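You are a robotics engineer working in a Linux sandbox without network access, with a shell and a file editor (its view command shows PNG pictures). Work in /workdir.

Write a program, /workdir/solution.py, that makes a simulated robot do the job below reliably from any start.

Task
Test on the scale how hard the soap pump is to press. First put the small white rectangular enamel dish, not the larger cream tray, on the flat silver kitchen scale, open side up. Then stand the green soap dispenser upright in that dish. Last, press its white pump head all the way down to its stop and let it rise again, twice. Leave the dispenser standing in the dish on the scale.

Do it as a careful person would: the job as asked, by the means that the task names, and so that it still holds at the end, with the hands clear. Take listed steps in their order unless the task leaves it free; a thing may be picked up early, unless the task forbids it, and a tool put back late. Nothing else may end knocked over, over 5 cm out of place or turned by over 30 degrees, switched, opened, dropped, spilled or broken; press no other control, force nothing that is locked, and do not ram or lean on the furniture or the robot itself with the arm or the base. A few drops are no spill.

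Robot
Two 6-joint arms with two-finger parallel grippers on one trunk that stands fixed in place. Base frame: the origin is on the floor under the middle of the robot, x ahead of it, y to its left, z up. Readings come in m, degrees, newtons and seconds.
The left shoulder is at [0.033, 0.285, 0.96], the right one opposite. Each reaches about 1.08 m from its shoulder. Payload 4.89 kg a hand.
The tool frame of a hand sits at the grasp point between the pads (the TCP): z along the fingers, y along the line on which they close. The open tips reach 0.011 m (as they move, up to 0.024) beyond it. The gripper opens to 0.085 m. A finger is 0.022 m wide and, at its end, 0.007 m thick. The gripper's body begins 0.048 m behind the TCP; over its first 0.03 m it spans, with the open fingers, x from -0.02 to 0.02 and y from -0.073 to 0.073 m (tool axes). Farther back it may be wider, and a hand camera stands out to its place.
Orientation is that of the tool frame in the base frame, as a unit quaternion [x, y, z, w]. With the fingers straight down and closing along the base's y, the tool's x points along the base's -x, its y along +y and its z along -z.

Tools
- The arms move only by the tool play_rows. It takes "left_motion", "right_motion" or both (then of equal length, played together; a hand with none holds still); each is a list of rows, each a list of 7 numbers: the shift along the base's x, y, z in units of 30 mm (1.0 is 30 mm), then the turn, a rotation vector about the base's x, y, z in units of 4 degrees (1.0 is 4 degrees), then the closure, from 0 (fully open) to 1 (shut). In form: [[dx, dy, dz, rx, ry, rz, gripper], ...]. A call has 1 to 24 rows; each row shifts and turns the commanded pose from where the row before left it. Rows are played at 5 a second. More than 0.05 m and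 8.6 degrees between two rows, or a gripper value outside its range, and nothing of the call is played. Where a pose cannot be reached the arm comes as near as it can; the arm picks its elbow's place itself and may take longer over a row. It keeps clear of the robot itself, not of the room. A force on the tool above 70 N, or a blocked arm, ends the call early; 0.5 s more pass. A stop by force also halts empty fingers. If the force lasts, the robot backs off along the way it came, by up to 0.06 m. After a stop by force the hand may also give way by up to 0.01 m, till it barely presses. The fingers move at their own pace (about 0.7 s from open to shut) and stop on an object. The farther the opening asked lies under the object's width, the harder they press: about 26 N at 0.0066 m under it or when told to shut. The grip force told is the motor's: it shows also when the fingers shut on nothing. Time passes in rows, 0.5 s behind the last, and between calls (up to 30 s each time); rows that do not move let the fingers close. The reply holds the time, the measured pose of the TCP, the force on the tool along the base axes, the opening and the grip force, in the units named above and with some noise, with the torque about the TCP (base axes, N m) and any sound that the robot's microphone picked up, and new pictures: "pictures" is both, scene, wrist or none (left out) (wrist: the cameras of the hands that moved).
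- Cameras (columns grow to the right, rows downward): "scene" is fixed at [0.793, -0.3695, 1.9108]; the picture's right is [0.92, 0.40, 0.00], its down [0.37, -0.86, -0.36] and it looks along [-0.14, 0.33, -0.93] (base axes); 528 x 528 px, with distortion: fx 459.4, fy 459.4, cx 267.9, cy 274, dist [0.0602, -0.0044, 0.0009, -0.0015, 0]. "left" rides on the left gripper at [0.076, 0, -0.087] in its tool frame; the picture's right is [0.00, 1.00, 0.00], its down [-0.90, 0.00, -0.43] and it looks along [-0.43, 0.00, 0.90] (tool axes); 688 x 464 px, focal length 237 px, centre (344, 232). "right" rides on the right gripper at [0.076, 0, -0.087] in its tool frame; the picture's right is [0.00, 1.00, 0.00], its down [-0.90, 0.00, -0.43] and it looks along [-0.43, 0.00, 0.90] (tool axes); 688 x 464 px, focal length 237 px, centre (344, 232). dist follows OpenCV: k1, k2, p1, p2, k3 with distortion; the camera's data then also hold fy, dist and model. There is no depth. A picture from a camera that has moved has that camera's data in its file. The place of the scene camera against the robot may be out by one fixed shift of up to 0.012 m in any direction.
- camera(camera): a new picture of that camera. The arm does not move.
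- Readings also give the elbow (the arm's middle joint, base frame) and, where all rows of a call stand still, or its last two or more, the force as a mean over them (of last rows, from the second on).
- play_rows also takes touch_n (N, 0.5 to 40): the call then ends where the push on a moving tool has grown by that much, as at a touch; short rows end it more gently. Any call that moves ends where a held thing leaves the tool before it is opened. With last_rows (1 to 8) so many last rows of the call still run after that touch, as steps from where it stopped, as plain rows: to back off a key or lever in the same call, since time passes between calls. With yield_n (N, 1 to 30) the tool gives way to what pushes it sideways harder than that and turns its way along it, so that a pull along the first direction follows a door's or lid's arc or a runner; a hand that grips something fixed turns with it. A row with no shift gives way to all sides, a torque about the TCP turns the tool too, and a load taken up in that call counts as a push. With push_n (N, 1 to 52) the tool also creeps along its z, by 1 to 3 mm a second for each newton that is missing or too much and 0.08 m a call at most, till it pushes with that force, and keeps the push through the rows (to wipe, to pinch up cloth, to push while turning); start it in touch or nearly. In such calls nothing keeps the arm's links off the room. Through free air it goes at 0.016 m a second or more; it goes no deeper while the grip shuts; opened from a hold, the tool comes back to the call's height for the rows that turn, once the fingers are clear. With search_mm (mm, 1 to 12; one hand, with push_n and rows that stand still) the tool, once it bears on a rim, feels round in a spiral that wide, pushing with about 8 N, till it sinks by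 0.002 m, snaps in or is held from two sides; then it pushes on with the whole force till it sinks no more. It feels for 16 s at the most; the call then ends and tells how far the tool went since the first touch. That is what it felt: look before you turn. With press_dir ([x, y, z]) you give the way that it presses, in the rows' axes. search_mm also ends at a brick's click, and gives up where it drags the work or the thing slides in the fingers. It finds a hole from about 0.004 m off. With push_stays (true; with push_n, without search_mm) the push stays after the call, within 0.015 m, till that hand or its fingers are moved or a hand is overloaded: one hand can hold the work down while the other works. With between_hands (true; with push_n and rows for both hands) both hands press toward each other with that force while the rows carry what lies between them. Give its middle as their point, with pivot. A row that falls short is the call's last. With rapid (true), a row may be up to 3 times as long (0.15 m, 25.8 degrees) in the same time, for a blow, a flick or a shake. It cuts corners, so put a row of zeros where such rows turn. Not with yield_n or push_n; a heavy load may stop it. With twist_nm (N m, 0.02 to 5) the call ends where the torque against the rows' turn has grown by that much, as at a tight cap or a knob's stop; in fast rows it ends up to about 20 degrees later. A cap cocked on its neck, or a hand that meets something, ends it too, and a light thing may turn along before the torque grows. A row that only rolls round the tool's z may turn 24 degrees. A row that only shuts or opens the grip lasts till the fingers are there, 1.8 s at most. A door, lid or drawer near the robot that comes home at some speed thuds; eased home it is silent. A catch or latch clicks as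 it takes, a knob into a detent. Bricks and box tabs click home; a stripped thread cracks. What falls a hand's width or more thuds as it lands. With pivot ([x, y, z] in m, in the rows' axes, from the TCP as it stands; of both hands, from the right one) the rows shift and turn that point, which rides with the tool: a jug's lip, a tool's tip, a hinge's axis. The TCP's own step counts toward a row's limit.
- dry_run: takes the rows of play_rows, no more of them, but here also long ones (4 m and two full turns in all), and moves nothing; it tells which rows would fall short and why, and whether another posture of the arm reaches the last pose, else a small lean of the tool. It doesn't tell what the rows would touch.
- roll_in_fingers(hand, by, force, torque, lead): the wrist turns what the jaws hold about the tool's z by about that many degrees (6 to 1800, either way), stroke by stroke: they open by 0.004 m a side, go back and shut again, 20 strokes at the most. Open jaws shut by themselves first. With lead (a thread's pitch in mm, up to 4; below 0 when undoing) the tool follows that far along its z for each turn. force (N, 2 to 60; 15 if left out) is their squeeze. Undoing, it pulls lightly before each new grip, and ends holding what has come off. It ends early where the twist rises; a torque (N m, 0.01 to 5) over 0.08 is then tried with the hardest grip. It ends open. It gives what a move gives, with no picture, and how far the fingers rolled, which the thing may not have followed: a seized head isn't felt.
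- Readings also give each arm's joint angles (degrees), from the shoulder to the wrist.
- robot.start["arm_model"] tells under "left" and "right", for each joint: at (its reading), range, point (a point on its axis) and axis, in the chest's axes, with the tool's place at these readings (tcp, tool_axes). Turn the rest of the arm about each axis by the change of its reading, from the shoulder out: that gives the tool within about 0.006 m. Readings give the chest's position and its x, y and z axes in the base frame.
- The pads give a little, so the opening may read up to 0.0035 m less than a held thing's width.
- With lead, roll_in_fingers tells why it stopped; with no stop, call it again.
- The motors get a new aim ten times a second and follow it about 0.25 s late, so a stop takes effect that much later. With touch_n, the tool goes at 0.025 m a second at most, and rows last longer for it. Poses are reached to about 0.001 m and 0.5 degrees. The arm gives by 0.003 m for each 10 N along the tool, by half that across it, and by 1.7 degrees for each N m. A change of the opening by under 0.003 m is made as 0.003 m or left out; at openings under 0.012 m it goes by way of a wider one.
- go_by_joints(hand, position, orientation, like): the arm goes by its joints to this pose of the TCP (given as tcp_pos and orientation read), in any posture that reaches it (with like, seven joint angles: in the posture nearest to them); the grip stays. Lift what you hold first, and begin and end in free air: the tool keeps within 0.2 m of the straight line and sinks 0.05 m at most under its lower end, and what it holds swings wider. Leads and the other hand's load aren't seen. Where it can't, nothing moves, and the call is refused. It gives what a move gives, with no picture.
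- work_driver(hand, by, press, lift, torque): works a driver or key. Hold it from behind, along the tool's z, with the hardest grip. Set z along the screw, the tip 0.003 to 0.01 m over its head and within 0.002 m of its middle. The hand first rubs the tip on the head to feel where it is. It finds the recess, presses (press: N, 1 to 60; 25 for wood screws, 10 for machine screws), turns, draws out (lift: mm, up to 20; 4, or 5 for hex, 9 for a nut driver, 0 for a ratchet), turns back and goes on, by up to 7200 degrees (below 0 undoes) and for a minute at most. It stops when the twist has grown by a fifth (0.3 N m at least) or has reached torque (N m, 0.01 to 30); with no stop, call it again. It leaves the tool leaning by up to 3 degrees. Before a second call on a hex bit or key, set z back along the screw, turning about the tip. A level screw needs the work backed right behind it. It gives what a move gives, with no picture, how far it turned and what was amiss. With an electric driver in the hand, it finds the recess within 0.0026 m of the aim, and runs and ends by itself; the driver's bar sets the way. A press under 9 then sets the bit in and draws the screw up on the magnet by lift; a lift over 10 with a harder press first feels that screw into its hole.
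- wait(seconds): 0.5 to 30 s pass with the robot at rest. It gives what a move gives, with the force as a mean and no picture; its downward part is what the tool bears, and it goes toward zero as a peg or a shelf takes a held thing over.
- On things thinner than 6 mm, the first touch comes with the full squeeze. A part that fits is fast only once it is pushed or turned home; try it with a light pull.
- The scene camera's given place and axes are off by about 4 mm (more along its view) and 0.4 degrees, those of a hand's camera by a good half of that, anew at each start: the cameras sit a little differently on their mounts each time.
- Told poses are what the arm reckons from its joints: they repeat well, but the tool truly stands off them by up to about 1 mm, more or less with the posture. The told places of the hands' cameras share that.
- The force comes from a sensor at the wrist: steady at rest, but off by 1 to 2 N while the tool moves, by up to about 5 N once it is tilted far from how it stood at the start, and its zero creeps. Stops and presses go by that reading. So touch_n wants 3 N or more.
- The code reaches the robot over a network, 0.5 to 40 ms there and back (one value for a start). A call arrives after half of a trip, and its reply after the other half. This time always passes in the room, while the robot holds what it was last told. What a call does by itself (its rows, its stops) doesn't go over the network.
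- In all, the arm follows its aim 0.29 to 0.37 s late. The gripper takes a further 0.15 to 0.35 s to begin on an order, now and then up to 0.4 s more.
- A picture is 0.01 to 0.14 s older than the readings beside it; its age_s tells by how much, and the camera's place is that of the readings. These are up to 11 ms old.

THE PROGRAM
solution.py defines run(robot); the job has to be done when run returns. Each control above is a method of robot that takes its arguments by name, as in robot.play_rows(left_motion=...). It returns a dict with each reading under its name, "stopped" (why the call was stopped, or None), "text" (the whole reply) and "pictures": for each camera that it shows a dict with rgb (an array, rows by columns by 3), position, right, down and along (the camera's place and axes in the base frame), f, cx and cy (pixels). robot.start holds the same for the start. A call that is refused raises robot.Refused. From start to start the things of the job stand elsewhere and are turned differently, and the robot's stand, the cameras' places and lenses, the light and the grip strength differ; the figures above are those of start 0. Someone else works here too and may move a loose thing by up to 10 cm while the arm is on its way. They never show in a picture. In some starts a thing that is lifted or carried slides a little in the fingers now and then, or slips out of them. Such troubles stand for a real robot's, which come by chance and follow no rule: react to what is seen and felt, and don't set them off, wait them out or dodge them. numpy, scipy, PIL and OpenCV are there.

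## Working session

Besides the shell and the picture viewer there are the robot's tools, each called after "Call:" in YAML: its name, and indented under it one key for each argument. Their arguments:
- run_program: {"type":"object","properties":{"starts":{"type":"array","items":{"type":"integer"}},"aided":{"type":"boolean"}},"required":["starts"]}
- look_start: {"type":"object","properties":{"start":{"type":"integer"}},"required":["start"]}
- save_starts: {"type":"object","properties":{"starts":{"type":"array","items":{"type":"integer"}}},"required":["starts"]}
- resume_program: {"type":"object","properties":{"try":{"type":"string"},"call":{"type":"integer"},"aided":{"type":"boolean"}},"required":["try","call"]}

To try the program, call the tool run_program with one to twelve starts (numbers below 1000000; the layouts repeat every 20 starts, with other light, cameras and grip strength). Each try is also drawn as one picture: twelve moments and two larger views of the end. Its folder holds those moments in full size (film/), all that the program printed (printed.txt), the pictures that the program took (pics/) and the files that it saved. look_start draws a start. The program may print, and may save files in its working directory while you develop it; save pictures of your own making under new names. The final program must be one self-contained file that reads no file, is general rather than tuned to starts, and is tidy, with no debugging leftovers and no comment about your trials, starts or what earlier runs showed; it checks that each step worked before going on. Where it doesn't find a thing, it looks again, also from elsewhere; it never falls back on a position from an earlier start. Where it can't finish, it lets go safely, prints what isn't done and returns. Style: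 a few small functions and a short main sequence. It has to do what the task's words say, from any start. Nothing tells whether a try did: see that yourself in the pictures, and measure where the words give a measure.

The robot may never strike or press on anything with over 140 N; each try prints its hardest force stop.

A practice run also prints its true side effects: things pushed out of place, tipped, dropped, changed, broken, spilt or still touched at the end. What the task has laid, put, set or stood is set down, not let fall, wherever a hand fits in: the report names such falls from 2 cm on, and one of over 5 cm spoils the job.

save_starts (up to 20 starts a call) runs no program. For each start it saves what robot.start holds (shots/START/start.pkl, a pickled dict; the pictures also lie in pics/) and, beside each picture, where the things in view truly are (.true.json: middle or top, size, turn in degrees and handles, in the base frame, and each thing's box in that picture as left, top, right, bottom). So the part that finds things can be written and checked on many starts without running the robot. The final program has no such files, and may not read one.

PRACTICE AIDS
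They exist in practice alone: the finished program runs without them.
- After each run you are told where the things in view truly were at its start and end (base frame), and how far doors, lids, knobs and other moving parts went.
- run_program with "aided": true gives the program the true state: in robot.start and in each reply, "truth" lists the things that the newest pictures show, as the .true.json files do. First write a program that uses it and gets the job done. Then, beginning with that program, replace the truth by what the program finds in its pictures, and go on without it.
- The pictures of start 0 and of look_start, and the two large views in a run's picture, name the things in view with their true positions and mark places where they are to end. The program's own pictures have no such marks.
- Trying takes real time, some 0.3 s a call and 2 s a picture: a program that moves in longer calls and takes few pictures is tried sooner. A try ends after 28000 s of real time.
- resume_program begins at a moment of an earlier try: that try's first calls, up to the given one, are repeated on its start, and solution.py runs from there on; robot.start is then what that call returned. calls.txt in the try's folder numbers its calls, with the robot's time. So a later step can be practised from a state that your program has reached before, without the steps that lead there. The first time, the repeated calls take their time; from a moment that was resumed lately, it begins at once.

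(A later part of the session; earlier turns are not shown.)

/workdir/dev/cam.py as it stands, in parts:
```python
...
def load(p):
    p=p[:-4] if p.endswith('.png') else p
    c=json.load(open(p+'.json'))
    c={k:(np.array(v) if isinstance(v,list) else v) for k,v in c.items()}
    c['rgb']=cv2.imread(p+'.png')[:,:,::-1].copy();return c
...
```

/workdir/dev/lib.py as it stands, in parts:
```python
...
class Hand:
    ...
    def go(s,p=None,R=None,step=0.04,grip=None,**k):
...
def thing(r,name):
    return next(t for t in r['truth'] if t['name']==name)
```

Call:
run_program:
  starts: [0,1,2,3]
  aided: true

```text
start 0: the program ran to its end; ended at 64 s after 32 calls; force stops 0; side effects: none; picture: runs/004_start0/film.png
truly, at the start (base frame, m): white enamel dish middle [0.77, -0.343, 0.883], turned -91.0 degrees; kitchen scale pan top [0.698, 0.08, 0.868], turned -90.0 degrees; soap dispenser middle [0.868, 0.283, 0.918], turned -57.0 degrees; soap dispenser pump middle [0.863, 0.291, 1.008], slid to -0.0 (shut 0.0, open 0.013); glass tumbler middle [0.596, -0.268, 0.901], turned -90.0 degrees; glass tumbler middle [0.602, -0.354, 0.901], turned -90.0 degrees
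truly, at the end (base frame, m): white enamel dish middle [0.697, 0.078, 0.891], turned -91.0 degrees; kitchen scale pan top [0.698, 0.08, 0.868], turned -90.0 degrees; soap dispenser middle [0.7, 0.08, 0.94], turned 0.0 degrees; soap dispenser pump middle [0.69, 0.08, 1.03], slid to -0.0 (shut 0.0, open 0.013); kitchen scale middle [0.68, 0.08, 0.859], turned -90.0 degrees; kitchen scale tare button middle [0.594, 0.025, 0.869], slid to -0.0 (shut 0.0, open 0.002); glass tumbler middle [0.596, -0.268, 0.901], turned -90.0 degrees; tall white cup middle [0.736, -0.165, 0.909], turned -90.0 degrees; glass tumbler middle [0.602, -0.354, 0.901], turned -90.0 degrees; tall white cup middle [0.836, -0.165, 0.909], turned -90.0 degrees; top linen unit drawer middle [0.696, 0.151, 0.725], slid to 0.0 (shut 0.0, open 0.495); wire draining rack middle [0.723, -0.32, 0.853], turned -90.0 degrees
truly, parts that move: soap dispenser pump slides from 0 (shut) to 13 (open) mm: -0 at the start, -0 to 8.8 on the way, -0 at the end; blue spray trigger turns from 0 (shut) to 20 (open) degrees: -0 at the start, -0 to -0 on the way, -0 at the end; rinse water key slides from 0 (shut) to 3 (open) mm: -0 at the start, -0 to -0 on the way, -0 at the end; kitchen scale tare button slides from 0 (shut) to 2 (open) mm: -0 at the start, -0 to -0 on the way, -0 at the end; top linen unit drawer slides from 0 (shut) to 495 (open) mm: 0 at the start, 0 to 0 on the way, 0 at the end; second linen unit drawer slides from 0 (shut) to 495 (open) mm: 0 at the start, 0 to 0 on the way, 0 at the end
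p 0.0031 22.4
     white enamel dish [0.697, 0.078, 0.892] -91.0 1 [0.868, 0.916] None
open 21.0 [0.6974, 0.1337, 0.9075] F [1.0, 0.9, 0.4] T [-0.15, 0.17, -0.02] gap 0.0341 0.1
     white enamel dish [0.697, 0.078, 0.891] -91.0 0 [0.868, 0.914] None
     white enamel dish [0.697, 0.078, 0.891] -91.0 0 [0.868, 0.914] None
above 30.5 [0.8678, 0.2834, 1.08] F [-0.4, -0.4, 0.4] T [0.07, -0.07, -0.01] gap 0.0685 0.2
     soap dispenser [0.868, 0.283, 0.918] -57.0 0 [0.85, 0.987] None
down 36.0 [0.8677, 0.2828, 0.9798] F [-0.1, 0.1, 0.7] T [-0.01, -0.04, 0.02] gap 0.0685 0.1
shut 37.6 [0.8676, 0.2826, 0.98] F [0.0, -0.5, 0.4] T [0.08, 0.03, 0.03] gap 0.0307 26.0
lift 39.5 [0.8683, 0.284, 1.0649] F [-0.1, -0.7, -2.9] T [0.1, -0.04, -0.01] gap 0.0307 25.5
     soap dispenser [0.869, 0.284, 1.003] -57.0 0 [0.935, 1.072] None
over 42.3 [0.6979, 0.081, 1.0653] F [-0.3, -0.1, -2.4] T [0.02, -0.05, 0.0] gap 0.0307 25.9
     soap dispenser [0.699, 0.082, 1.004] 0.0 0 [0.935, 1.073] None
stopped stopped in row 7 (left hand): the force on the tool changed by as much as was asked; the commanded pose now lies on the row's line, as far along as th
touch 45.7 [0.6983, 0.0795, 1.0014] F [-0.6, -0.7, -1.8] T [0.1, -0.09, 0.02] gap 0.0307 26.1
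     soap dispenser [0.7, 0.08, 0.94] 0.0 0 [0.871, 1.009] None
     soap dispenser [0.7, 0.08, 0.94] 0.0 0 [0.871, 1.008] None
     white enamel dish [0.697, 0.078, 0.891] -91.0 0 [0.868, 0.914] None
ready 51.3 [0.6997, 0.0801, 1.0684] F [-0.6, -0.6, 0.9] T [0.08, -0.09, 0.01] gap 0.0 21.0
stopped stopped in row 13 (left hand): the force on the tool changed by as much as was asked; the commanded pose now lies on the row's line, as far along as t
pressed 54.4 [0.7, 0.08, 1.0514] F [-0.9, 0.4, 9.6] T [0.03, 0.08, 0.0] gap 0.0 15.7
held 55.5 [0.7, 0.08, 1.0514] F [-0.9, 0.4, 9.5] T [0.03, 0.05, -0.01] gap 0.0 16.1
up 56.9 [0.6999, 0.08, 1.065] F [-0.8, 0.0, 0.4] T [0.01, -0.12, -0.02] gap 0.0 19.9
stopped stopped in row 12 (left hand): the force on the tool changed by as much as was asked; the commanded pose now lies on the row's line, as far along as t
pressed 59.9 [0.6999, 0.0797, 1.0512] F [-1.5, 0.5, 9.7] T [0.0, -0.01, 0.0] gap 0.0 15.9
held 60.9 [0.6999, 0.0797, 1.0512] F [-1.4, 0.4, 9.6] T [0.03, 0.0, -0.01] gap 0.0 15.8
up 62.5 [0.6998, 0.0803, 1.0653] F [-0.3, -0.3, -0.1] T [0.04, -0.04, 0.0] gap 0.0 20.4
     soap dispenser pump [0.69, 0.08, 1.03] None None None -0.0
     soap dispenser [0.7, 0.08, 0.94] 0.0 0 [0.871, 1.008] None

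start 1: the program ran to its end; ended at 64 s after 32 calls; force stops 0; side effects: none; picture: runs/004_start1/film.png
truly, at the start (base frame, m): white enamel dish middle [0.77, -0.293, 0.883], turned -91.0 degrees; kitchen scale pan top [0.698, 0.13, 0.868], turned -90.0 degrees; soap dispenser middle [0.762, 0.279, 0.918], turned 136.0 degrees; soap dispenser pump middle [0.769, 0.272, 1.008], slid to -0.0 (shut 0.0, open 0.013); glass tumbler middle [0.596, -0.218, 0.901], turned -90.0 degrees; glass tumbler middle [0.603, -0.304, 0.901], turned -90.0 degrees; kitchen scale tare button middle [0.594, 0.075, 0.869], slid to -0.0 (shut 0.0, open 0.002); tall white cup middle [0.736, -0.115, 0.909], turned -90.0 degrees; kitchen scale middle [0.68, 0.13, 0.859], turned -90.0 degrees
truly, at the end (base frame, m): white enamel dish middle [0.694, 0.105, 0.891], turned -87.0 degrees; kitchen scale pan top [0.698, 0.13, 0.868], turned -90.0 degrees; soap dispenser middle [0.698, 0.13, 0.94], turned 180.0 degrees; soap dispenser pump middle [0.708, 0.129, 1.03], slid to -0.0 (shut 0.0, open 0.013); kitchen scale middle [0.68, 0.13, 0.859], turned -90.0 degrees; kitchen scale tare button middle [0.594, 0.075, 0.869], slid to -0.0 (shut 0.0, open 0.002); glass tumbler middle [0.596, -0.218, 0.901], turned -90.0 degrees; glass tumbler middle [0.603, -0.304, 0.901], turned -90.0 degrees; tall white cup middle [0.736, -0.115, 0.909], turned -90.0 degrees; tall white cup middle [0.836, -0.115, 0.909], turned -90.0 degrees; top linen unit drawer middle [0.695, 0.201, 0.725], slid to 0.0 (shut 0.0, open 0.495); wire draining rack middle [0.724, -0.27, 0.853], turned -90.0 degrees
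truly, parts that move: soap dispenser pump slides from 0 (shut) to 13 (open) mm: -0 at the start, -0 to 8.9 on the way, -0 at the end; kitchen scale tare button slides from 0 (shut) to 2 (open) mm: -0 at the start, -0 to -0 on the way, -0 at the end; blue spray trigger turns from 0 (shut) to 20 (open) degrees: -0 at the start, -0 to -0 on the way, -0 at the end; green spray trigger turns from 0 (shut) to 20 (open) degrees: -0 at the start, -0 to -0 on the way, -0 at the end; top linen unit drawer slides from 0 (shut) to 495 (open) mm: 0 at the start, 0 to 0 on the way, 0 at the end; second linen unit drawer slides from 0 (shut) to 495 (open) mm: 0 at the start, 0 to 0 on the way, 0 at the end

     white enamel dish [0.698, 0.121, 0.892] -91.0 2 [0.867, 0.918] None
open 23.0 [0.6977, 0.1775, 0.9081] F [0.1, -0.3, 0.3] T [0.03, 0.03, 0.02] gap 0.034 0.1
     white enamel dish [0.698, 0.121, 0.891] -91.0 0 [0.868, 0.914] None
     white enamel dish [0.698, 0.121, 0.891] -91.0 0 [0.868, 0.914] None
above 31.3 [0.7618, 0.2789, 1.0798] F [0.2, -0.3, -0.1] T [0.04, 0.04, 0.0] gap 0.0684 0.0
     soap dispenser [0.762, 0.279, 0.918] 136.0 0 [0.85, 0.987] None
down 36.8 [0.7621, 0.2785, 0.9805] F [0.0, -0.7, -0.1] T [0.09, 0.0, 0.02] gap 0.0684 0.1
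shut 38.4 [0.7617, 0.279, 0.9805] F [0.2, -1.5, 0.2] T [0.09, -0.01, 0.0] gap 0.0308 25.0
lift 40.2 [0.7623, 0.2793, 1.0647] F [0.2, -0.1, -3.5] T [0.02, 0.02, 0.01] gap 0.0308 25.0
     soap dispenser [0.763, 0.28, 1.003] 136.0 0 [0.934, 1.071] None
over 42.3 [0.6982, 0.13, 1.0647] F [0.6, -0.4, -3.1] T [0.06, 0.08, 0.01] gap 0.0308 24.8
     soap dispenser [0.698, 0.13, 1.003] 180.0 0 [0.934, 1.072] None
stopped stopped in row 7 (left hand): the force on the tool changed by as much as was asked; the commanded pose now lies on the row's line, as far along as th
touch 45.6 [0.6978, 0.1304, 1.0021] F [0.1, -0.2, -1.7] T [0.05, 0.05, 0.02] gap 0.0308 25.1
     soap dispenser [0.698, 0.13, 0.94] 180.0 0 [0.871, 1.009] None
     soap dispenser [0.698, 0.13, 0.94] 180.0 0 [0.871, 1.008] None
     white enamel dish [0.694, 0.105, 0.891] -87.0 0 [0.868, 0.914] None
ready 51.3 [0.6984, 0.1299, 1.0675] F [1.0, -0.5, -0.2] T [0.06, 0.14, 0.01] gap 0.0 18.7
stopped stopped in row 13 (left hand): the force on the tool changed by as much as was asked; the commanded pose now lies on the row's line, as far along as t
pressed 54.5 [0.6981, 0.1303, 1.0505] F [-0.3, 0.1, 9.5] T [0.08, 0.19, 0.0] gap 0.0 15.3
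held 55.5 [0.6981, 0.1303, 1.0505] F [-0.4, 0.0, 9.5] T [0.09, 0.18, 0.0] gap 0.0 14.9
up 56.9 [0.698, 0.1294, 1.0651] F [0.4, -0.5, -0.5] T [0.06, 0.07, 0.0] gap 0.0 18.9
stopped stopped in row 12 (left hand): the force on the tool changed by as much as was asked; the commanded pose now lies on the row's line, as far along as t
pressed 59.9 [0.698, 0.1301, 1.0505] F [-0.9, -0.6, 10.3] T [0.06, 0.26, 0.0] gap 0.0 15.1
held 60.9 [0.6979, 0.1298, 1.0507] F [-0.8, -0.3, 9.7] T [0.08, 0.13, 0.0] gap 0.0 15.0
up 62.3 [0.6985, 0.1312, 1.0651] F [0.3, -0.7, -0.3] T [0.08, 0.05, 0.01] gap 0.0 18.6
     soap dispenser pump [0.708, 0.129, 1.03] None None None -0.0
     soap dispenser [0.698, 0.13, 0.94] 180.0 0 [0.871, 1.008] None

start 2: the program ran to its end; ended at 71 s after 32 calls; force stops 0; side effects: hand soap tipped; picture: runs/004_start2/film.png
truly, at the start (base frame, m): white enamel dish middle [0.77, -0.293, 0.883], turned -91.0 degrees; kitchen scale pan top [0.698, 0.13, 0.868], turned -90.0 degrees; soap dispenser middle [0.617, 0.364, 0.918], turned 56.0 degrees; soap dispenser pump middle [0.612, 0.356, 1.008], slid to -0.0 (shut 0.0, open 0.013); glass tumbler middle [0.596, -0.218, 0.901], turned -90.0 degrees
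truly, at the end (base frame, m): white enamel dish middle [0.695, 0.106, 0.891], turned -89.0 degrees; kitchen scale pan top [0.698, 0.13, 0.868], turned -90.0 degrees; soap dispenser middle [0.534, 0.423, 0.874], turned 58.0 degrees; soap dispenser pump middle [0.452, 0.462, 0.874], slid to -0.0 (shut 0.0, open 0.013); glass tumbler middle [0.596, -0.218, 0.901], turned -90.0 degrees; glass tumbler middle [0.602, -0.304, 0.901], turned -90.0 degrees; tall white cup middle [0.736, -0.115, 0.909], turned -90.0 degrees; kitchen scale middle [0.68, 0.13, 0.859], turned -90.0 degrees; wire draining rack middle [0.723, -0.27, 0.853], turned -90.0 degrees
truly, parts that move: soap dispenser pump slides from 0 (shut) to 13 (open) mm: -0 at the start, -0 to -0 on the way, -0 at the end; blue spray trigger turns from 0 (shut) to 20 (open) degrees: -0 at the start, -0 to -0 on the way, -0 at the end; green spray trigger turns from 0 (shut) to 20 (open) degrees: -0 at the start, -0 to -0 on the way, -0 at the end; kitchen scale tare button slides from 0 (shut) to 2 (open) mm: -0 at the start, -0 to -0 on the way, -0 at the end; top linen unit drawer slides from 0 (shut) to 495 (open) mm: 0 at the start, 0 to 0 on the way, 0 at the end; second linen unit drawer slides from 0 (shut) to 495 (open) mm: 0 at the start, 0 to 0 on the way, 0 at the end
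6] T [0.33, -0.04, 0.0] gap 0.003 19.3
     white enamel dish [0.7, 0.102, 0.93] -91.0 2 [0.905, 0.956] None
stopped stopped in row 16 (right hand): the force on the tool changed by as much as was asked; the commanded pose now lies on the row's line, as far along as 
touch 21.7 [0.6981, 0.1731, 0.918] F [-0.2, -0.9, -1.8] T [0.14, 0.04, -0.03] gap 0.0034 20.5
     white enamel dish [0.698, 0.114, 0.892] -91.0 1 [0.868, 0.916] None
open 23.2 [0.6981, 0.1732, 0.9182] F [-0.2, -0.5, -0.1] T [0.07, -0.04, -0.02] gap 0.0338 0.0
     white enamel dish [0.698, 0.115, 0.891] -91.0 0 [0.868, 0.914] None
     white enamel dish [0.698, 0.115, 0.891] -91.0 0 [0.868, 0.914] None
above 31.0 [0.6169, 0.3641, 1.0807] F [-0.2, -0.3, 0.4] T [0.02, -0.03, 0.03] gap 0.0684 0.1
     soap dispenser [0.617, 0.364, 0.918] 56.0 0 [0.85, 0.987] None
down 36.6 [0.6173, 0.3641, 0.9802] F [0.2, 0.2, 0.5] T [-0.05, 0.03, 0.01] gap 0.0684 0.1
shut 38.5 [0.6173, 0.3641, 0.9802] F [0.4, 0.2, 0.2] T [-0.03, 0.06, 0.03] gap 0.0308 24.4
stopped stopped in row 6 (left hand): the held thing left the tool; the commanded pose is now the measured one
lift 40.5 [0.617, 0.3641, 1.0652] F [0.4, -0.1, -0.4] T [0.01, 0.06, -0.01] gap 0.0 19.0
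     soap dispenser [0.533, 0.424, 0.875] 59.0 91 [0.848, 0.902] None
over 43.1 [0.698, 0.1297, 1.0656] F [0.0, 0.2, 0.0] T [-0.06, 0.01, 0.02] gap 0.0 19.3
     soap dispenser [0.534, 0.423, 0.874] 58.0 90 [0.847, 0.902] None
touch 47.7 [0.6978, 0.13, 0.9796] F [0.0, 0.0, 0.2] T [-0.01, 0.02, 0.01] gap 0.0 19.7
     soap dispenser [0.534, 0.423, 0.874] 58.0 90 [0.847, 0.902] None
     soap dispenser [0.534, 0.423, 0.874] 58.0 90 [0.847, 0.902] None
     white enamel dish [0.695, 0.106, 0.891] -89.0 0 [0.868, 0.914] None
ready 55.7 [0.5343, 0.4231, 1.068] F [0.2, -0.2, 0.1] T [0.04, 0.03, 0.02] gap 0.0 19.8
pressed 59.0 [0.5347, 0.423, 1.0309] F [-0.1, -0.2, 0.4] T [0.02, 0.01, 0.02] gap 0.0 19.4
held 60.0 [0.5347, 0.423, 1.031] F [-0.2, 0.0, 0.4] T [0.0, 0.0, 0.02] gap 0.0 19.6
up 62.3 [0.5334, 0.4229, 1.0696] F [0.2, -0.3, -0.2] T [0.02, 0.05, -0.02] gap 0.0 19.5
pressed 65.8 [0.5336, 0.4228, 1.0307] F [0.0, -0.1, 0.1] T [-0.01, 0.01, 0.03] gap 0.0 19.1
held 66.8 [0.5336, 0.4228, 1.0307] F [0.0, 0.0, 0.3] T [-0.01, 0.01, 0.02] gap 0.0 19.6
up 69.0 [0.5343, 0.4231, 1.0703] F [0.0, -0.1, -0.3] T [-0.01, 0.0, -0.02] gap 0.0 20.1
     soap dispenser pump [0.452, 0.462, 0.874] None None None -0.0
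     soap dispenser [0.534, 0.423, 0.874] 58.0 90 [0.847, 0.902] None

start 3: the program ran to its end; ended at 66 s after 32 calls; force stops 0; side effects: none; picture: runs/004_start3/film.png
truly, at the start (base frame, m): white enamel dish middle [0.72, -0.293, 0.883], turned -91.0 degrees; kitchen scale pan top [0.648, 0.13, 0.868], turned -90.0 degrees; soap dispenser middle [0.688, 0.396, 0.918], turned -57.0 degrees; soap dispenser pump middle [0.683, 0.404, 1.008], slid to -0.0 (shut 0.0, open 0.013); glass tumbler middle [0.546, -0.218, 0.901], turned -90.0 degrees; glass tumbler middle [0.552, -0.304, 0.901], turned -90.0 degrees; kitchen scale tare button middle [0.544, 0.075, 0.869], slid to -0.0 (shut 0.0, open 0.002); tall white cup middle [0.686, -0.115, 0.909], turned -90.0 degrees
truly, at the end (base frame, m): white enamel dish middle [0.648, 0.128, 0.891], turned -91.0 degrees; kitchen scale pan top [0.648, 0.13, 0.868], turned -90.0 degrees; soap dispenser middle [0.649, 0.129, 0.94], turned 0.0 degrees; soap dispenser pump middle [0.639, 0.129, 1.03], slid to -0.0 (shut 0.0, open 0.013); kitchen scale middle [0.63, 0.13, 0.859], turned -90.0 degrees; kitchen scale tare button middle [0.544, 0.075, 0.869], slid to -0.0 (shut 0.0, open 0.002); glass tumbler middle [0.546, -0.218, 0.901], turned -90.0 degrees; glass tumbler middle [0.552, -0.304, 0.901], turned -90.0 degrees; tall white cup middle [0.686, -0.115, 0.909], turned -90.0 degrees; tall white cup middle [0.786, -0.115, 0.909], turned -90.0 degrees; wire draining rack middle [0.673, -0.27, 0.853], turned -90.0 degrees; cream enamel tray middle [0.717, -0.268, 0.877], turned -89.0 degrees; top linen unit drawer middle [0.646, 0.201, 0.725], slid to 0.0 (shut 0.0, open 0.495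)
truly, parts that move: soap dispenser pump slides from 0 (shut) to 13 (open) mm: -0 at the start, -0 to 9 on the way, -0 at the end; kitchen scale tare button slides from 0 (shut) to 2 (open) mm: -0 at the start, -0 to -0 on the way, -0 at the end; blue spray trigger turns from 0 (shut) to 20 (open) degrees: -0 at the start, -0 to -0 on the way, -0 at the end; water heat dial turns from 0 (shut) to 120 (open) degrees: 0 at the start, 0 to 0 on the way, 0 at the end; top linen unit drawer slides from 0 (shut) to 495 (open) mm: 0 at the start, 0 to 0 on the way, 0 at the end; second linen unit drawer slides from 0 (shut) to 495 (open) mm: 0 at the start, 0 to 0 on the way, 0 at the end
   white enamel dish [0.647, 0.128, 0.892] -91.0 1 [0.868, 0.915] None
open 22.2 [0.6475, 0.1842, 0.9067] F [1.1, 0.1, 0.1] T [-0.02, 0.17, -0.02] gap 0.0339 0.1
     white enamel dish [0.647, 0.128, 0.891] -91.0 0 [0.868, 0.914] None
     white enamel dish [0.647, 0.128, 0.891] -91.0 0 [0.868, 0.914] None
above 31.4 [0.6877, 0.3958, 1.0791] F [0.0, -0.1, 0.2] T [0.01, 0.01, 0.02] gap 0.0683 0.1
     soap dispenser [0.688, 0.396, 0.918] -57.0 0 [0.85, 0.987] None
down 37.0 [0.6883, 0.3957, 0.9803] F [0.6, -0.1, 0.5] T [0.02, 0.07, 0.02] gap 0.0683 0.1
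shut 38.9 [0.6882, 0.3956, 0.9804] F [-0.3, -0.2, 1.0] T [0.0, 0.08, 0.01] gap 0.0308 39.3
lift 40.9 [0.6879, 0.3965, 1.0652] F [0.1, -0.5, -3.4] T [0.08, 0.0, -0.01] gap 0.0308 40.0
     soap dispenser [0.688, 0.397, 1.003] -57.0 0 [0.935, 1.072] None
over 43.8 [0.6488, 0.1307, 1.0648] F [0.5, 0.1, -2.9] T [-0.02, 0.07, 0.01] gap 0.0308 40.3
     soap dispenser [0.649, 0.131, 1.003] 0.0 0 [0.935, 1.072] None
stopped stopped in row 7 (left hand): the force on the tool changed by as much as was asked; the commanded pose now lies on the row's line, as far along as th
touch 47.3 [0.648, 0.1297, 1.0019] F [0.5, -0.3, -1.8] T [0.07, 0.06, 0.03] gap 0.0308 39.5
     soap dispenser [0.648, 0.13, 0.94] 0.0 0 [0.871, 1.009] None
     soap dispenser [0.648, 0.129, 0.94] 0.0 0 [0.871, 1.008] None
     white enamel dish [0.647, 0.128, 0.891] -91.0 0 [0.868, 0.914] None
ready 53.1 [0.6479, 0.1288, 1.0678] F [0.5, -0.1, 0.6] T [0.02, 0.08, 0.02] gap 0.0 29.6
stopped stopped in row 13 (left hand): the force on the tool changed by as much as was asked; the commanded pose now lies on the row's line, as far along as t
pressed 56.3 [0.6481, 0.1285, 1.0511] F [-1.9, 0.3, 9.8] T [0.06, 0.11, 0.01] gap 0.0 29.4
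held 57.3 [0.6482, 0.1286, 1.051] F [-0.6, 0.5, 10.1] T [0.04, 0.09, 0.01] gap 0.0 29.7
up 58.8 [0.6482, 0.1289, 1.0653] F [-0.1, 0.4, -0.1] T [-0.05, -0.03, 0.0] gap 0.0 29.6
stopped stopped in row 12 (left hand): the force on the tool changed by as much as was asked; the commanded pose now lies on the row's line, as far along as t
pressed 61.8 [0.6485, 0.1288, 1.0513] F [-1.1, -0.3, 9.3] T [0.07, 0.17, 0.01] gap 0.0 29.6
held 62.8 [0.6484, 0.1292, 1.0514] F [0.4, -1.1, 9.7] T [-0.02, 0.04, 0.01] gap 0.0 30.1
up 64.3 [0.648, 0.1287, 1.0654] F [0.2, -0.2, 0.1] T [0.04, 0.04, 0.0] gap 0.0 30.0
     soap dispenser pump [0.639, 0.129, 1.03] None None None -0.0
     soap dispenser [0.649, 0.129, 0.94] 0.0 0 [0.871, 1.008] None
```

```bash
cd /workdir; for s in 0 1 2; do echo == $s; head -19 runs/004_start$s/printed.txt | cut -c1-130; done; ls runs/004_start2/pics | grep png | tr '\n' ' '
```

```text
== 0
above 3.9 [0.7698, -0.2749, 0.9754] F [0.7, 0.2, 0.9] T [-0.07, 0.1, -0.02] gap 0.0341 0.0
     white enamel dish [0.77, -0.343, 0.883] -91.0 0 [0.86, 0.906] None
down 7.8 [0.7699, -0.2887, 0.8975] F [0.7, 0.7, 1.1] T [-0.1, 0.1, 0.01] gap 0.0341 0.0
shut 9.0 [0.7698, -0.2888, 0.8983] F [1.2, 0.3, 2.7] T [-0.4, 0.16, 0.01] gap 0.0031 22.1
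     white enamel dish [0.77, -0.345, 0.883] -91.0 0 [0.86, 0.907] None
lift 10.2 [0.7703, -0.2886, 0.9255] F [0.5, 0.3, -3.0] T [0.1, 0.08, -0.05] gap 0.0031 22.1
     white enamel dish [0.77, -0.345, 0.909] -91.0 2 [0.885, 0.934] None
lift 12.1 [0.7708, -0.2887, 1.0328] F [1.0, 0.7, -2.9] T [0.08, 0.16, -0.05] gap 0.0031 22.0
over 15.8 [0.6995, 0.1186, 1.0303] F [1.2, 0.5, -2.7] T [0.09, 0.17, -0.03] gap 0.0031 22.3
     white enamel dish [0.7, 0.063, 1.014] -91.0 2 [0.989, 1.039] None
over 17.6 [0.6977, 0.1341, 0.9238] F [0.8, 0.5, -2.2] T [0.07, 0.11, -0.01] gap 0.0031 22.0
     white enamel dish [0.698, 0.078, 0.907] -91.0 2 [0.883, 0.932] None
stopped stopped in row 8 (right hand): the force on the tool changed by as much as was asked; the commanded pose now lies on the r
touch 19.7 [0.6974, 0.1337, 0.9074] F [1.1, 0.9, -1.5] T [-0.06, 0.16, -0.03] gap 0.0031 22.4
     white enamel dish [0.697, 0.078, 0.892] -91.0 1 [0.868, 0.916] None
open 21.0 [0.6974, 0.1337, 0.9075] F [1.0, 0.9, 0.4] T [-0.15, 0.17, -0.02] gap 0.0341 0.1
     white enamel dish [0.697, 0.078, 0.891] -91.0 0 [0.868, 0.914] None
     white enamel dish [0.697, 0.078, 0.891] -91.0 0 [0.868, 0.914] None
above 30.5 [0.8678, 0.2834, 1.08] F [-0.4, -0.4, 0.4] T [0.07, -0.07, -0.01] gap 0.0685 0.2
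== 1
above 3.8 [0.7706, -0.2242, 0.9757] F [-0.5, -0.2, 0.4] T [0.01, -0.05, 0.03] gap 0.034 0.0
     white enamel dish [0.77, -0.293, 0.883] -91.0 0 [0.86, 0.906] None
down 7.7 [0.7703, -0.2381, 0.8969] F [-0.9, 0.3, 0.2] T [-0.05, -0.09, 0.06] gap 0.034 0.1
shut 9.1 [0.7704, -0.238, 0.8974] F [-0.7, -0.2, 2.0] T [-0.27, -0.09, 0.04] gap 0.0032 21.1
     white enamel dish [0.77, -0.295, 0.883] -91.0 0 [0.86, 0.907] None
lift 10.3 [0.7698, -0.2387, 0.9273] F [-0.1, 0.0, -3.3] T [0.14, 0.0, 0.0] gap 0.0032 21.8
     white enamel dish [0.769, -0.296, 0.912] -91.0 1 [0.888, 0.937] None
lift 12.2 [0.7698, -0.2391, 1.0313] F [-1.3, -0.1, -3.2] T [0.16, -0.17, 0.03] gap 0.0032 20.9
over 15.4 [0.7111, 0.104, 1.031] F [-0.6, 0.7, -2.5] T [0.06, -0.07, 0.04] gap 0.0032 20.9
     white enamel dish [0.711, 0.047, 1.016] -91.0 2 [0.991, 1.041] None
over 17.4 [0.6999, 0.1605, 0.9527] F [-0.7, -0.8, -2.6] T [0.28, -0.1, 0.03] gap 0.0032 20.6
     white enamel dish [0.7, 0.103, 0.937] -91.0 2 [0.911, 0.963] None
stopped stopped in row 18 (right hand): the force on the tool changed by as much as was asked; the commanded pose now lies on the 
touch 21.6 [0.6983, 0.1777, 0.9077] F [-1.1, -0.1, -2.2] T [0.09, -0.06, 0.03] gap 0.0032 21.2
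     white enamel dish [0.698, 0.121, 0.892] -91.0 2 [0.867, 0.918] None
open 23.0 [0.6977, 0.1775, 0.9081] F [0.1, -0.3, 0.3] T [0.03, 0.03, 0.02] gap 0.034 0.1
     white enamel dish [0.698, 0.121, 0.891] -91.0 0 [0.868, 0.914] None
     white enamel dish [0.698, 0.121, 0.891] -91.0 0 [0.868, 0.914] None
above 31.3 [0.7618, 0.2789, 1.0798] F [0.2, -0.3, -0.1] T [0.04, 0.04, 0.0] gap 0.0684 0.0
== 2
above 4.2 [0.7698, -0.2246, 0.9758] F [-0.1, -0.3, 0.1] T [0.05, -0.02, 0.0] gap 0.0346 0.1
     white enamel dish [0.77, -0.293, 0.883] -91.0 0 [0.86, 0.906] None
down 8.1 [0.7706, -0.2381, 0.8979] F [-0.1, -0.5, 0.4] T [0.07, -0.04, 0.01] gap 0.0346 0.1
shut 9.6 [0.7704, -0.2383, 0.8984] F [-0.1, -0.8, 2.3] T [-0.32, -0.02, 0.01] gap 0.003 19.9
     white enamel dish [0.77, -0.295, 0.883] -91.0 0 [0.86, 0.907] None
lift 10.9 [0.77, -0.2384, 0.9252] F [-0.1, -0.6, -3.0] T [0.23, -0.03, -0.01] gap 0.003 20.2
     white enamel dish [0.769, -0.295, 0.91] -91.0 1 [0.885, 0.934] None
lift 12.8 [0.7702, -0.2382, 1.0327] F [0.0, -0.1, -3.1] T [0.2, 0.0, -0.01] gap 0.003 20.7
over 16.2 [0.7113, 0.103, 1.0317] F [0.0, -0.7, -3.2] T [0.28, -0.02, 0.0] gap 0.0034 20.3
     white enamel dish [0.711, 0.045, 1.009] -91.0 1 [0.985, 1.034] None
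over 18.1 [0.7001, 0.1595, 0.9532] F [0.0, -1.0, -2.6] T [0.33, -0.04, 0.0] gap 0.003 19.3
     white enamel dish [0.7, 0.102, 0.93] -91.0 2 [0.905, 0.956] None
stopped stopped in row 16 (right hand): the force on the tool changed by as much as was asked; the commanded pose now lies on the 
touch 21.7 [0.6981, 0.1731, 0.918] F [-0.2, -0.9, -1.8] T [0.14, 0.04, -0.03] gap 0.0034 20.5
     white enamel dish [0.698, 0.114, 0.892] -91.0 1 [0.868, 0.916] None
open 23.2 [0.6981, 0.1732, 0.9182] F [-0.2, -0.5, -0.1] T [0.07, -0.04, -0.02] gap 0.0338 0.0
     white enamel dish [0.698, 0.115, 0.891] -91.0 0 [0.868, 0.914] None
     white enamel dish [0.698, 0.115, 0.891] -91.0 0 [0.868, 0.914] None
above 31.0 [0.6169, 0.3641, 1.0807] F [-0.2, -0.3, 0.4] T [0.02, -0.03, 0.03] gap 0.0684 0.1
000_left.png 000_right.png 000_scene.png 002_right.png 005_right.png 006_right.png 008_right.png 010_right.png 011_right.png 013_right.png 014_right.png 018_left.png 023_left.png 024_left.png 027_left.png 030_left.png 032_left.png 042_left.png 042_scene.png 
```

View /workdir/runs/004_start2/film.png

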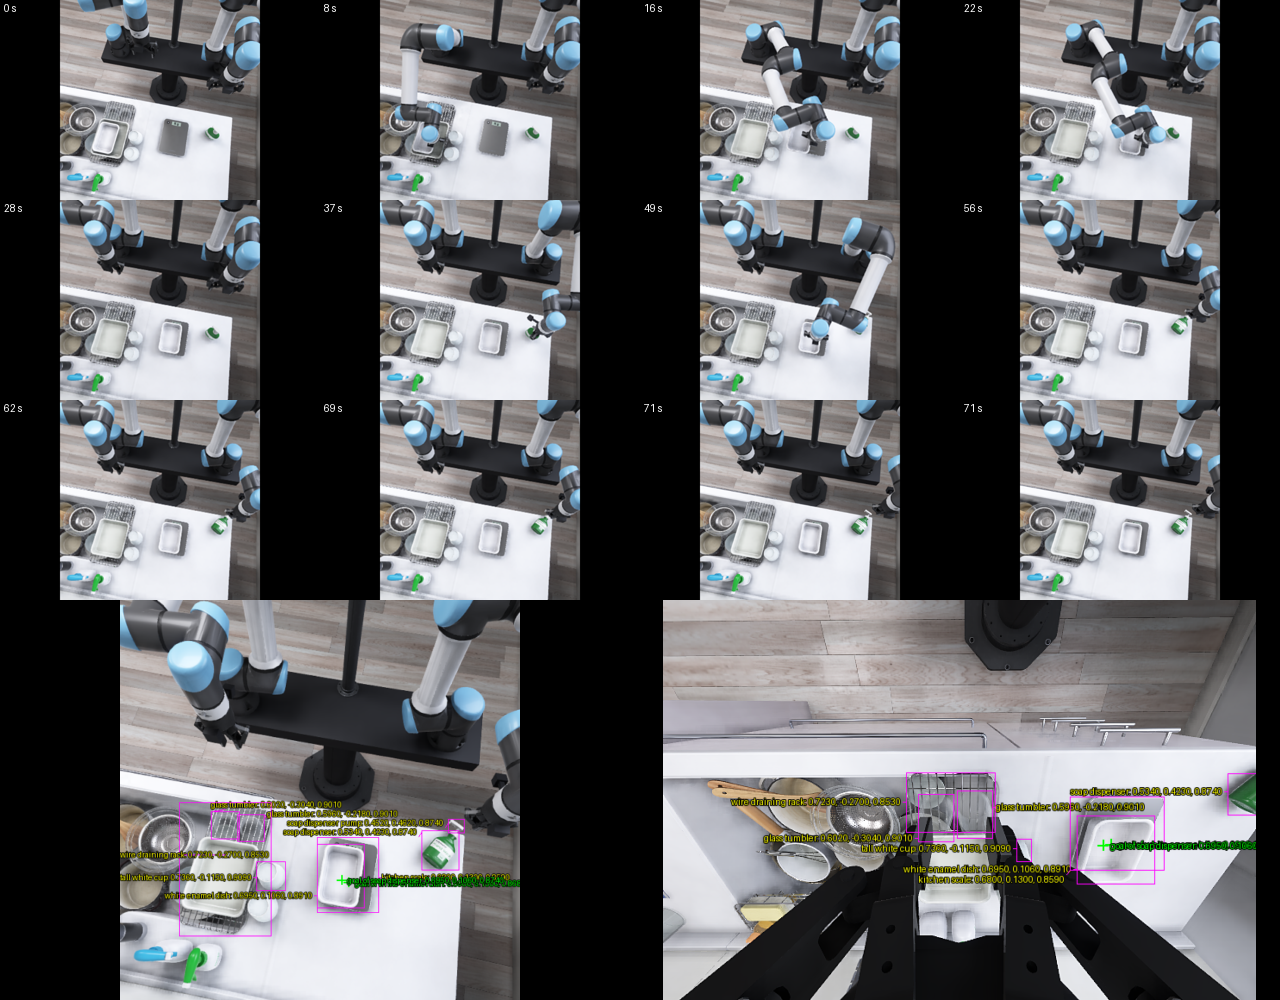

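```bash
cd /workdir; sed -n 14,22p runs/004_start2/calls.txt; cat dev/lib.py > solution.py; cat >> solution.py <<'E'
def run(robot):
    L=Hand(robot,'left');SO='soap dispenser'
    L.grip=1
    p=L.pos
    for i in range(16):
        L.go(p+[0,0,min(0.01*(i+1),0.09)],pictures='wrist');t=thing(L.r,SO)
        print(L.r['time_s'],L.pos[2],np.round((np.array(t['centre'])-L.pos)*1000),t['tilt'],L.r['left_finger_gap'],L.r['left_gripper_force'],L.force[2])
        if L.r['left_finger_gap']<0.01:break
E
```

```text
14 31.0 s play_rows
15 31.9 s play_rows
16 36.6 s play_rows
17 38.5 s play_rows
18 40.5 s play_rows
19 43.1 s play_rows
20 44.6 s play_rows
21 47.7 s play_rows
22 49.4 s play_rows
```

Call:
resume_program:
  try: "004_start2"
  call: 17
  aided: true

```text
start 2: the program ran to its end; ended at 53 s after 16 calls; force stops 0; side effects: hand soap is still touched; picture: runs/005_start2/film.png
truly, at the start (base frame, m): white enamel dish middle [0.77, -0.293, 0.883], turned -91.0 degrees; kitchen scale pan top [0.698, 0.13, 0.868], turned -90.0 degrees; soap dispenser middle [0.617, 0.364, 0.918], turned 56.0 degrees; soap dispenser pump middle [0.612, 0.356, 1.008], slid to -0.0 (shut 0.0, open 0.013); glass tumbler middle [0.596, -0.218, 0.901], turned -90.0 degrees
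truly, at the end (base frame, m): white enamel dish middle [0.695, 0.106, 0.891], turned -89.0 degrees; kitchen scale pan top [0.698, 0.13, 0.868], turned -90.0 degrees; soap dispenser middle [0.617, 0.364, 1.0], turned 65.0 degrees; soap dispenser pump middle [0.613, 0.355, 1.09], slid to -0.0 (shut 0.0, open 0.013); kitchen scale middle [0.68, 0.13, 0.859], turned -90.0 degrees; glass tumbler middle [0.596, -0.218, 0.901], turned -90.0 degrees; glass tumbler middle [0.602, -0.304, 0.901], turned -90.0 degrees; kitchen scale tare button middle [0.594, 0.075, 0.869], slid to -0.0 (shut 0.0, open 0.002); top linen unit drawer middle [0.696, 0.201, 0.725], slid to 0.0 (shut 0.0, open 0.495); tall white cup middle [0.736, -0.115, 0.909], turned -90.0 degrees; wire draining rack middle [0.723, -0.27, 0.853], turned -90.0 degrees
truly, parts that move: soap dispenser pump slides from 0 (shut) to 13 (open) mm: -0 at the start, -0 to -0 on the way, -0 at the end; blue spray trigger turns from 0 (shut) to 20 (open) degrees: -0 at the start, -0 to -0 on the way, -0 at the end; green spray trigger turns from 0 (shut) to 20 (open) degrees: -0 at the start, -0 to -0 on the way, -0 at the end; tap spout turns from 0 (shut) to -55 (open) degrees: 0 at the start, 0 to 0 on the way, 0 at the end; kitchen scale tare button slides from 0 (shut) to 2 (open) mm: -0 at the start, -0 to -0 on the way, -0 at the end; top linen unit drawer slides from 0 (shut) to 495 (open) mm: 0 at the start, 0 to 0 on the way, 0 at the end; second linen unit drawer slides from 0 (shut) to 495 (open) mm: 0 at the start, 0 to 0 on the way, 0 at the end
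39.3 0.9906 [ -0.  -0. -62.] 0 0.0308 23.4 -2.8
40.2 0.9995 [ -1.  -0. -62.] 0 0.0308 24.0 -2.8
41.1 1.0105 [ -0.  -0. -62.] 0 0.0308 24.0 -2.9
42.0 1.0202 [ -0.  -0. -61.] 0 0.0308 23.7 -2.7
42.9 1.0302 [  0.  -0. -61.] 0 0.0308 23.9 -2.6
43.8 1.0405 [ -0.  -1. -62.] 0 0.0308 23.1 -2.9
44.7 1.0497 [  0.  -1. -70.] 0 0.0308 9.8 -3.0
45.6 1.0602 [ -0.  -0. -70.] 0 0.0304 23.9 -2.8
46.5 1.0709 [ -1.  -0. -70.] 0 0.0304 23.9 -3.1
47.4 1.07 [ -0.  -0. -70.] 0 0.0304 23.8 -2.8
48.3 1.07 [ -0.  -0. -70.] 0 0.0304 24.2 -2.9
49.2 1.07 [ -1.  -0. -70.] 0 0.0304 23.7 -2.7
50.1 1.0705 [ -1.  -0. -70.] 0 0.0304 23.7 -2.6
51.0 1.0696 [ -1.  -1. -71.] 0 0.0304 23.5 -3.0
51.8 1.0709 [ -1.  -1. -70.] 0 0.0304 24.3 -2.7
52.7 1.0703 [ -0.  -1. -70.] 0 0.0304 24.1 -2.7
```

```bash
cd /workdir/dev; cat > kin.py <<'E'
import pickle,numpy as np
from scipy.spatial.transform import Rotation as Rot
from scipy.optimize import least_squares
S=pickle.load(open('/workdir/shots/0/start.pkl','rb'))
DOWN=Rot.from_quat([0,1,0,0])
IDX=[0,1,3,4,5,6]
def fk(h,q,pts=False):
    m=S['arm_model'][h];R=np.eye(3);t=np.zeros(3);P=[]
    for k,i in enumerate(IDX):
        a=np.array(m['axis'][i]);a/=np.linalg.norm(a);p=np.array(m['point'][i])
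        P.append(R@p+t+[0,0,0.96])
        r=Rot.from_rotvec(a*(q[k]-m['at'][i]),degrees=True).as_matrix()
        t=t+R@(p-r@p);R=R@r
    out=R@np.array(m['tcp'])+t+[0,0,0.96],R@np.array(m['tool_axes']).T
    return (*out,P) if pts else out
def ik(h,p,Q,q0=None):
    m=S['arm_model'][h];lo,hi=np.array(m['range'])[IDX].T
    q0=np.array(m['at'])[IDX] if q0 is None else q0
    def f(q):
        a,R=fk(h,q);return np.r_[a-p,0.2*Rot.from_matrix(R@Q.as_matrix().T).as_rotvec()]
    r=least_squares(f,np.clip(q0,lo+.01,hi-.01),bounds=(lo,hi),max_nfev=60);return r.x,np.linalg.norm(r.fun)
def E(**k):
    Q=DOWN
    for a,v in k.items():Q=Rot.from_euler(a,v,degrees=True)*Q
    return Q
if __name__=='__main__':
    for name,Q,dy in [('vert',E(),0.055),('lean',E(x=-10),0.055),('lean+pitch15',E(y=-15,x=-10),0.055),('lean+pitch25',E(y=-25,x=-10),0.055),('lean180',E(x=-10,z=170),-0.055),('lean-180',E(x=-10,z=-170),-0.055)]:
      for z in (0.91,1.03):
        print(name,z,[(lambda r:(int(r[0][2]),round(r[1]*1000)))(ik('right',[x,y+dy,z],Q)) for x,y in [(0.648,0.13),(0.698,0.08),(0.698,0.13),(0.748,0.08),(0.748,0.13)]])
    for name,Q in [('lean',E(x=-10)),('lean p',E(y=-20,x=-10))]:
      for z in (0.9,1.03):
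        print('left',name,z,[(lambda r:(int(r[0][2]),round(r[1]*1000)))(ik('left',[x,y+.055,z],Q)) for x,y in [(0.72,-0.293),(0.77,-0.293),(0.82,-0.293),(0.77,-0.343),(0.82,-0.393)]])
    for p in (0,10,20,30):
      for z in (0.98,1.1):
        print('left',p,z,[(lambda r:(int(r[0][2]),round(r[1]*1000)))(ik('left',[x,y,z],E(y=-p))) for x,y in [(0.748,0.03),(0.89,0.2),(0.93,0.3),(0.96,0.3),(1.0,0.3)]])
E
python3 kin.py
```

```text
vert 0.91 [(43, 0), (43, 0), (28, 0), (25, 0), (2, 7)]
vert 1.03 [(25, 0), (24, 0), (2, 8), (2, 11), (2, 29)]
lean 0.91 [(29, 0), (29, 0), (2, 4), (2, 5), (2, 25)]
lean 1.03 [(2, 7), (2, 7), (2, 26), (2, 27), (2, 47)]
lean+pitch15 0.91 [(49, 0), (50, 0), (37, 0), (38, 0), (17, 0)]
lean+pitch15 1.03 [(35, 0), (37, 0), (16, 0), (17, 0), (2, 15)]
lean+pitch25 0.91 [(58, 0), (60, 0), (49, 0), (50, 0), (36, 0)]
lean+pitch25 1.03 [(48, 0), (50, 0), (36, 0), (38, 0), (18, 0)]
lean180 0.91 [(74, 0), (71, 0), (64, 0), (61, 0), (53, 0)]
lean180 1.03 [(64, 0), (61, 0), (53, 0), (49, 0), (39, 0)]
lean-180 0.91 [(69, 70), (67, 54), (59, 65), (55, 50), (46, 61)]
lean-180 1.03 [(58, 70), (55, 54), (46, 65), (41, 50), (29, 61)]
left lean 0.9 [(13, 0), (2, 19), (2, 43), (2, 40), (2, 87)]
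left lean 1.03 [(2, 19), (2, 40), (2, 63), (2, 60), (2, 105)]
left lean p 0.9 [(45, 0), (30, 0), (2, 5), (2, 5), (2, 55)]
left lean p 1.03 [(31, 0), (2, 1), (2, 24), (2, 24), (2, 71)]
left 0 0.98 [(53, 0), (28, 0), (13, 0), (2, 14), (2, 37)]
left 0 1.1 [(34, 0), (2, 14), (2, 25), (2, 41), (2, 63)]
left 10 0.98 [(65, 0), (47, 0), (40, 0), (26, 0), (2, 10)]
left 10 1.1 [(50, 0), (26, 0), (12, 0), (2, 13), (2, 36)]
left 20 0.98 [(74, 0), (60, 0), (55, 0), (46, 0), (29, 0)]
left 20 1.1 [(62, 0), (46, 0), (40, 0), (27, 0), (2, 9)]
left 30 0.98 [(82, 0), (70, 0), (66, 0), (58, 0), (46, 0)]
left 30 1.1 [(72, 0), (59, 0), (55, 0), (45, 0), (29, 0)]
```

```bash
cd /workdir; cat > dev/lib.py <<'E'
import numpy as np, cv2, pickle
from scipy.spatial.transform import Rotation as Rot
UP=np.array([0,0,1.0])
def grip_rot(yaw=0,pitch=0,roll=0):
    return Rot.from_euler('yxz',[180-pitch,roll,yaw],degrees=True)
LOG=open('log.txt','w')
def log(*a):
    print(*a,file=LOG,flush=True)
class Hand:
    def __init__(s,robot,name):
        s.robot=robot;s.name=name;s.r=robot.start;s.grip=float(np.clip(1-s.r[name+'_finger_gap']/0.085,0,1))
        if s.r[name+'_gripper_force']>5: s.grip=1.0
    pos=property(lambda s:np.array(s.r[s.name+'_tcp_pos']))
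    rot=property(lambda s:Rot.from_quat(s.r[s.name+'_orientation']))
    force=property(lambda s:np.array(s.r[s.name+'_ft_force']))
    gap=property(lambda s:s.r[s.name+'_finger_gap'])
    def play(s,rows,**k):
        s.r=s.robot.play_rows(**{s.name+'_motion':[list(map(float,r)) for r in rows]},**k)
        if s.r['stopped']:log('  stopped',s.r['stopped'][:100])
        return s.r
    def go(s,p=None,R=None,speed=0.2,grip=None,**k):
        if grip is not None:s.grip=grip
        d=np.zeros(3) if p is None else np.array(p)-s.pos
        w=np.zeros(3) if R is None else (R*s.rot.inv()).as_rotvec(degrees=True)
        n=int(max(1,np.ceil(np.linalg.norm(d)/speed*5),np.ceil(np.linalg.norm(w)/8)))
        f=np.array([0.3,0.7]+[1]*max(n-2,0)+[0.7,0.3,0]);f/=f.sum()
        rows=[[*(d*a/0.03),*(w*a/4),s.grip] for a in f]
        pics=k.pop('pictures','none')
        for i in range(0,len(rows),24):
            s.play(rows[i:i+24],pictures=pics if i+24>=len(rows) else 'none',**k)
            if s.r['stopped']:break
        return s.r
    def show(s,tag='',*names):
        r=s.r;n=s.name
        log(tag,r['time_s'],r[n+'_tcp_pos'],'F',r[n+'_ft_force'],'gap',r[n+'_finger_gap'],r[n+'_gripper_force'],*[tr(r,x) for x in names])
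def thing(r,name):
    return next(t for t in r['truth'] if t['name']==name)
def tr(r,n):
    try:
        t=thing(r,n);return f"| {n[-4:]} {t.get('centre',t.get('top'))} y{t.get('yaw')} t{t.get('tilt')}"
    except (StopIteration,KeyError): return '| no '+n
class Rec:
    """records every reply with pictures"""
    def __init__(s,robot):
        s._r=robot;s.start=robot.start;s.Refused=robot.Refused;s.n=0;s.save(robot.start)
    def save(s,r):
        for c,p in (r.get('pictures') or {}).items():
            q=dict(p);q['png']=cv2.imencode('.png',q.pop('rgb'))[1];q['cam']=c
            q['reply']={k:v for k,v in r.items() if k!='pictures'}
            pickle.dump(q,open(f'rec_{s.n:03d}_{c}.pkl','wb'))
        s.n+=1
    def __getattr__(s,a):
        f=getattr(s._r,a)
        def g(*x,**k):
            r=f(*x,**k);s.save(r);return r
        return g
E
cat dev/lib.py > solution.py; cat >> solution.py <<'E'
def run(robot):
    robot=Rec(robot)
    L=Hand(robot,'left');R=Hand(robot,'right')
    DI='white enamel dish';SO='soap dispenser';SC='kitchen scale pan'
    d=np.array(thing(robot.start,DI)['centre']);b=np.array(thing(robot.start,SO)['centre']);s=np.array(thing(robot.start,SC)['top'])
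    r=robot.dry_run(right_motion=[[10,0,-5,0,0,0,0],[12,0,0,0,0,0,0],[-10,0,0,0,0,0,0]]);log({k:v for k,v in r.items()})
    r=robot.dry_run(right_motion=[[10,0,-5,0,0,0,0]]);log({k:v for k,v in r.items()})
    R.go([s[0]-0.02,s[1]-0.03,1.12],grip_rot(0,15),pictures='wrist');R.show('look',SC)
    R.go([d[0],d[1]+0.03,1.04],grip_rot(0,10),pictures='wrist');R.show('look',DI)
    d=np.array(thing(R.r,DI)['centre'])
    g=np.array([d[0],d[1]+0.054,0.892])
    Q=grip_rot(-1,18,-10)
    R.go(g-0.06*Q.apply(UP),Q,grip=0.6,pictures='wrist');R.show('above',DI)
    R.go(g,Q,touch_n=6,speed=0.025);R.show('down')
    R.go(grip=1);R.show('shut')
    R.go(g+[0,0,0.14],speed=0.08,pictures='wrist');R.show('lift',DI)
    t=np.array([s[0],s[1]+0.055,g[2]+0.14])
    if R.gap>0.001: R.go(t-[0,0.12,0],speed=0.12,pictures='wrist');R.show('mid',DI)
    if R.gap>0.001: R.go(t-[0,0,0.08],speed=0.12,pictures='wrist');R.show('over',DI,SC)
    if R.gap<=0.001:
        R.go([0.5,-0.25,1.2],grip_rot(),pictures='both',grip=0);R.show('LOST',DI);return
    R.go(t-[0,0,0.14],speed=0.02,touch_n=4);R.show('touch')
    R.go(grip=0.6)
    R.go(R.pos-0.06*Q.apply(UP),speed=0.1)
    R.go([s[0]-0.02,s[1]-0.03,1.06],grip_rot(0,15),pictures='wrist',grip=0);R.show('placed',DI)
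    d=np.array(thing(R.r,DI)['centre'])
    R.go([0.45,-0.25,1.2],grip_rot(),pictures='scene');R.show('away',DI,SO)
    L.go([b[0]-0.06,b[1],1.1],grip_rot(0,15),pictures='wrist');L.show('look',SO)
    b=np.array(thing(L.r,SO)['centre']);y=(thing(L.r,SO)['yaw']+90)%180-90
    L.go([b[0],b[1],1.045],grip_rot(y),pictures='wrist');L.show('above',SO)
    L.go([b[0],b[1],0.975],grip_rot(y),touch_n=6,speed=0.025,grip=0.3);L.show('down')
    L.go(grip=1);L.show('shut')
    L.go([b[0]-0.01,b[1],1.06],speed=0.06,pictures='wrist');L.show('lift',SO)
    if L.gap>0.01: L.go([d[0],d[1],1.06],grip_rot(),speed=0.1,pictures='wrist');L.show('over',SO)
    if L.gap>0.01: L.go([d[0],d[1],0.98],speed=0.02,touch_n=4);L.show('touch')
    if L.gap<=0.01:
        L.go(L.pos+[-0.05,0,0.08],grip_rot(0,10),pictures='both',grip=0);L.show('LOST',SO,DI);return
    L.go(grip=0.2);L.go([d[0],d[1],1.075],speed=0.1,pictures='wrist');L.show('placed',SO,DI)
    b=np.array(thing(L.r,SO)['centre'])
    L.go(grip=1);L.go([b[0],b[1],1.068]);L.show('ready')
    for i in range(2):
        L.go([b[0],b[1],1.04],speed=0.01,touch_n=3);L.show('touch')
        for f in (20,26):
            L.play([[0,0,0,0,0,0,1]]*8,push_n=f);L.show('push')
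        L.go([b[0],b[1],1.068],speed=0.02);L.show('up')
    L.go([b[0]-0.08,b[1],1.15],grip=0,pictures='both');L.show('end',SO,DI)
E
python3 -c "
import sys;sys.path.insert(0,'dev')
from lib import *
print(grip_rot(0,20,-10).apply([0,0,1]),grip_rot().as_quat())"; rm -f log.txt
```

```text
[ 0.34202014 -0.16317591 -0.92541658] [0.000000e+00 1.000000e+00 0.000000e+00 6.123234e-17]
```

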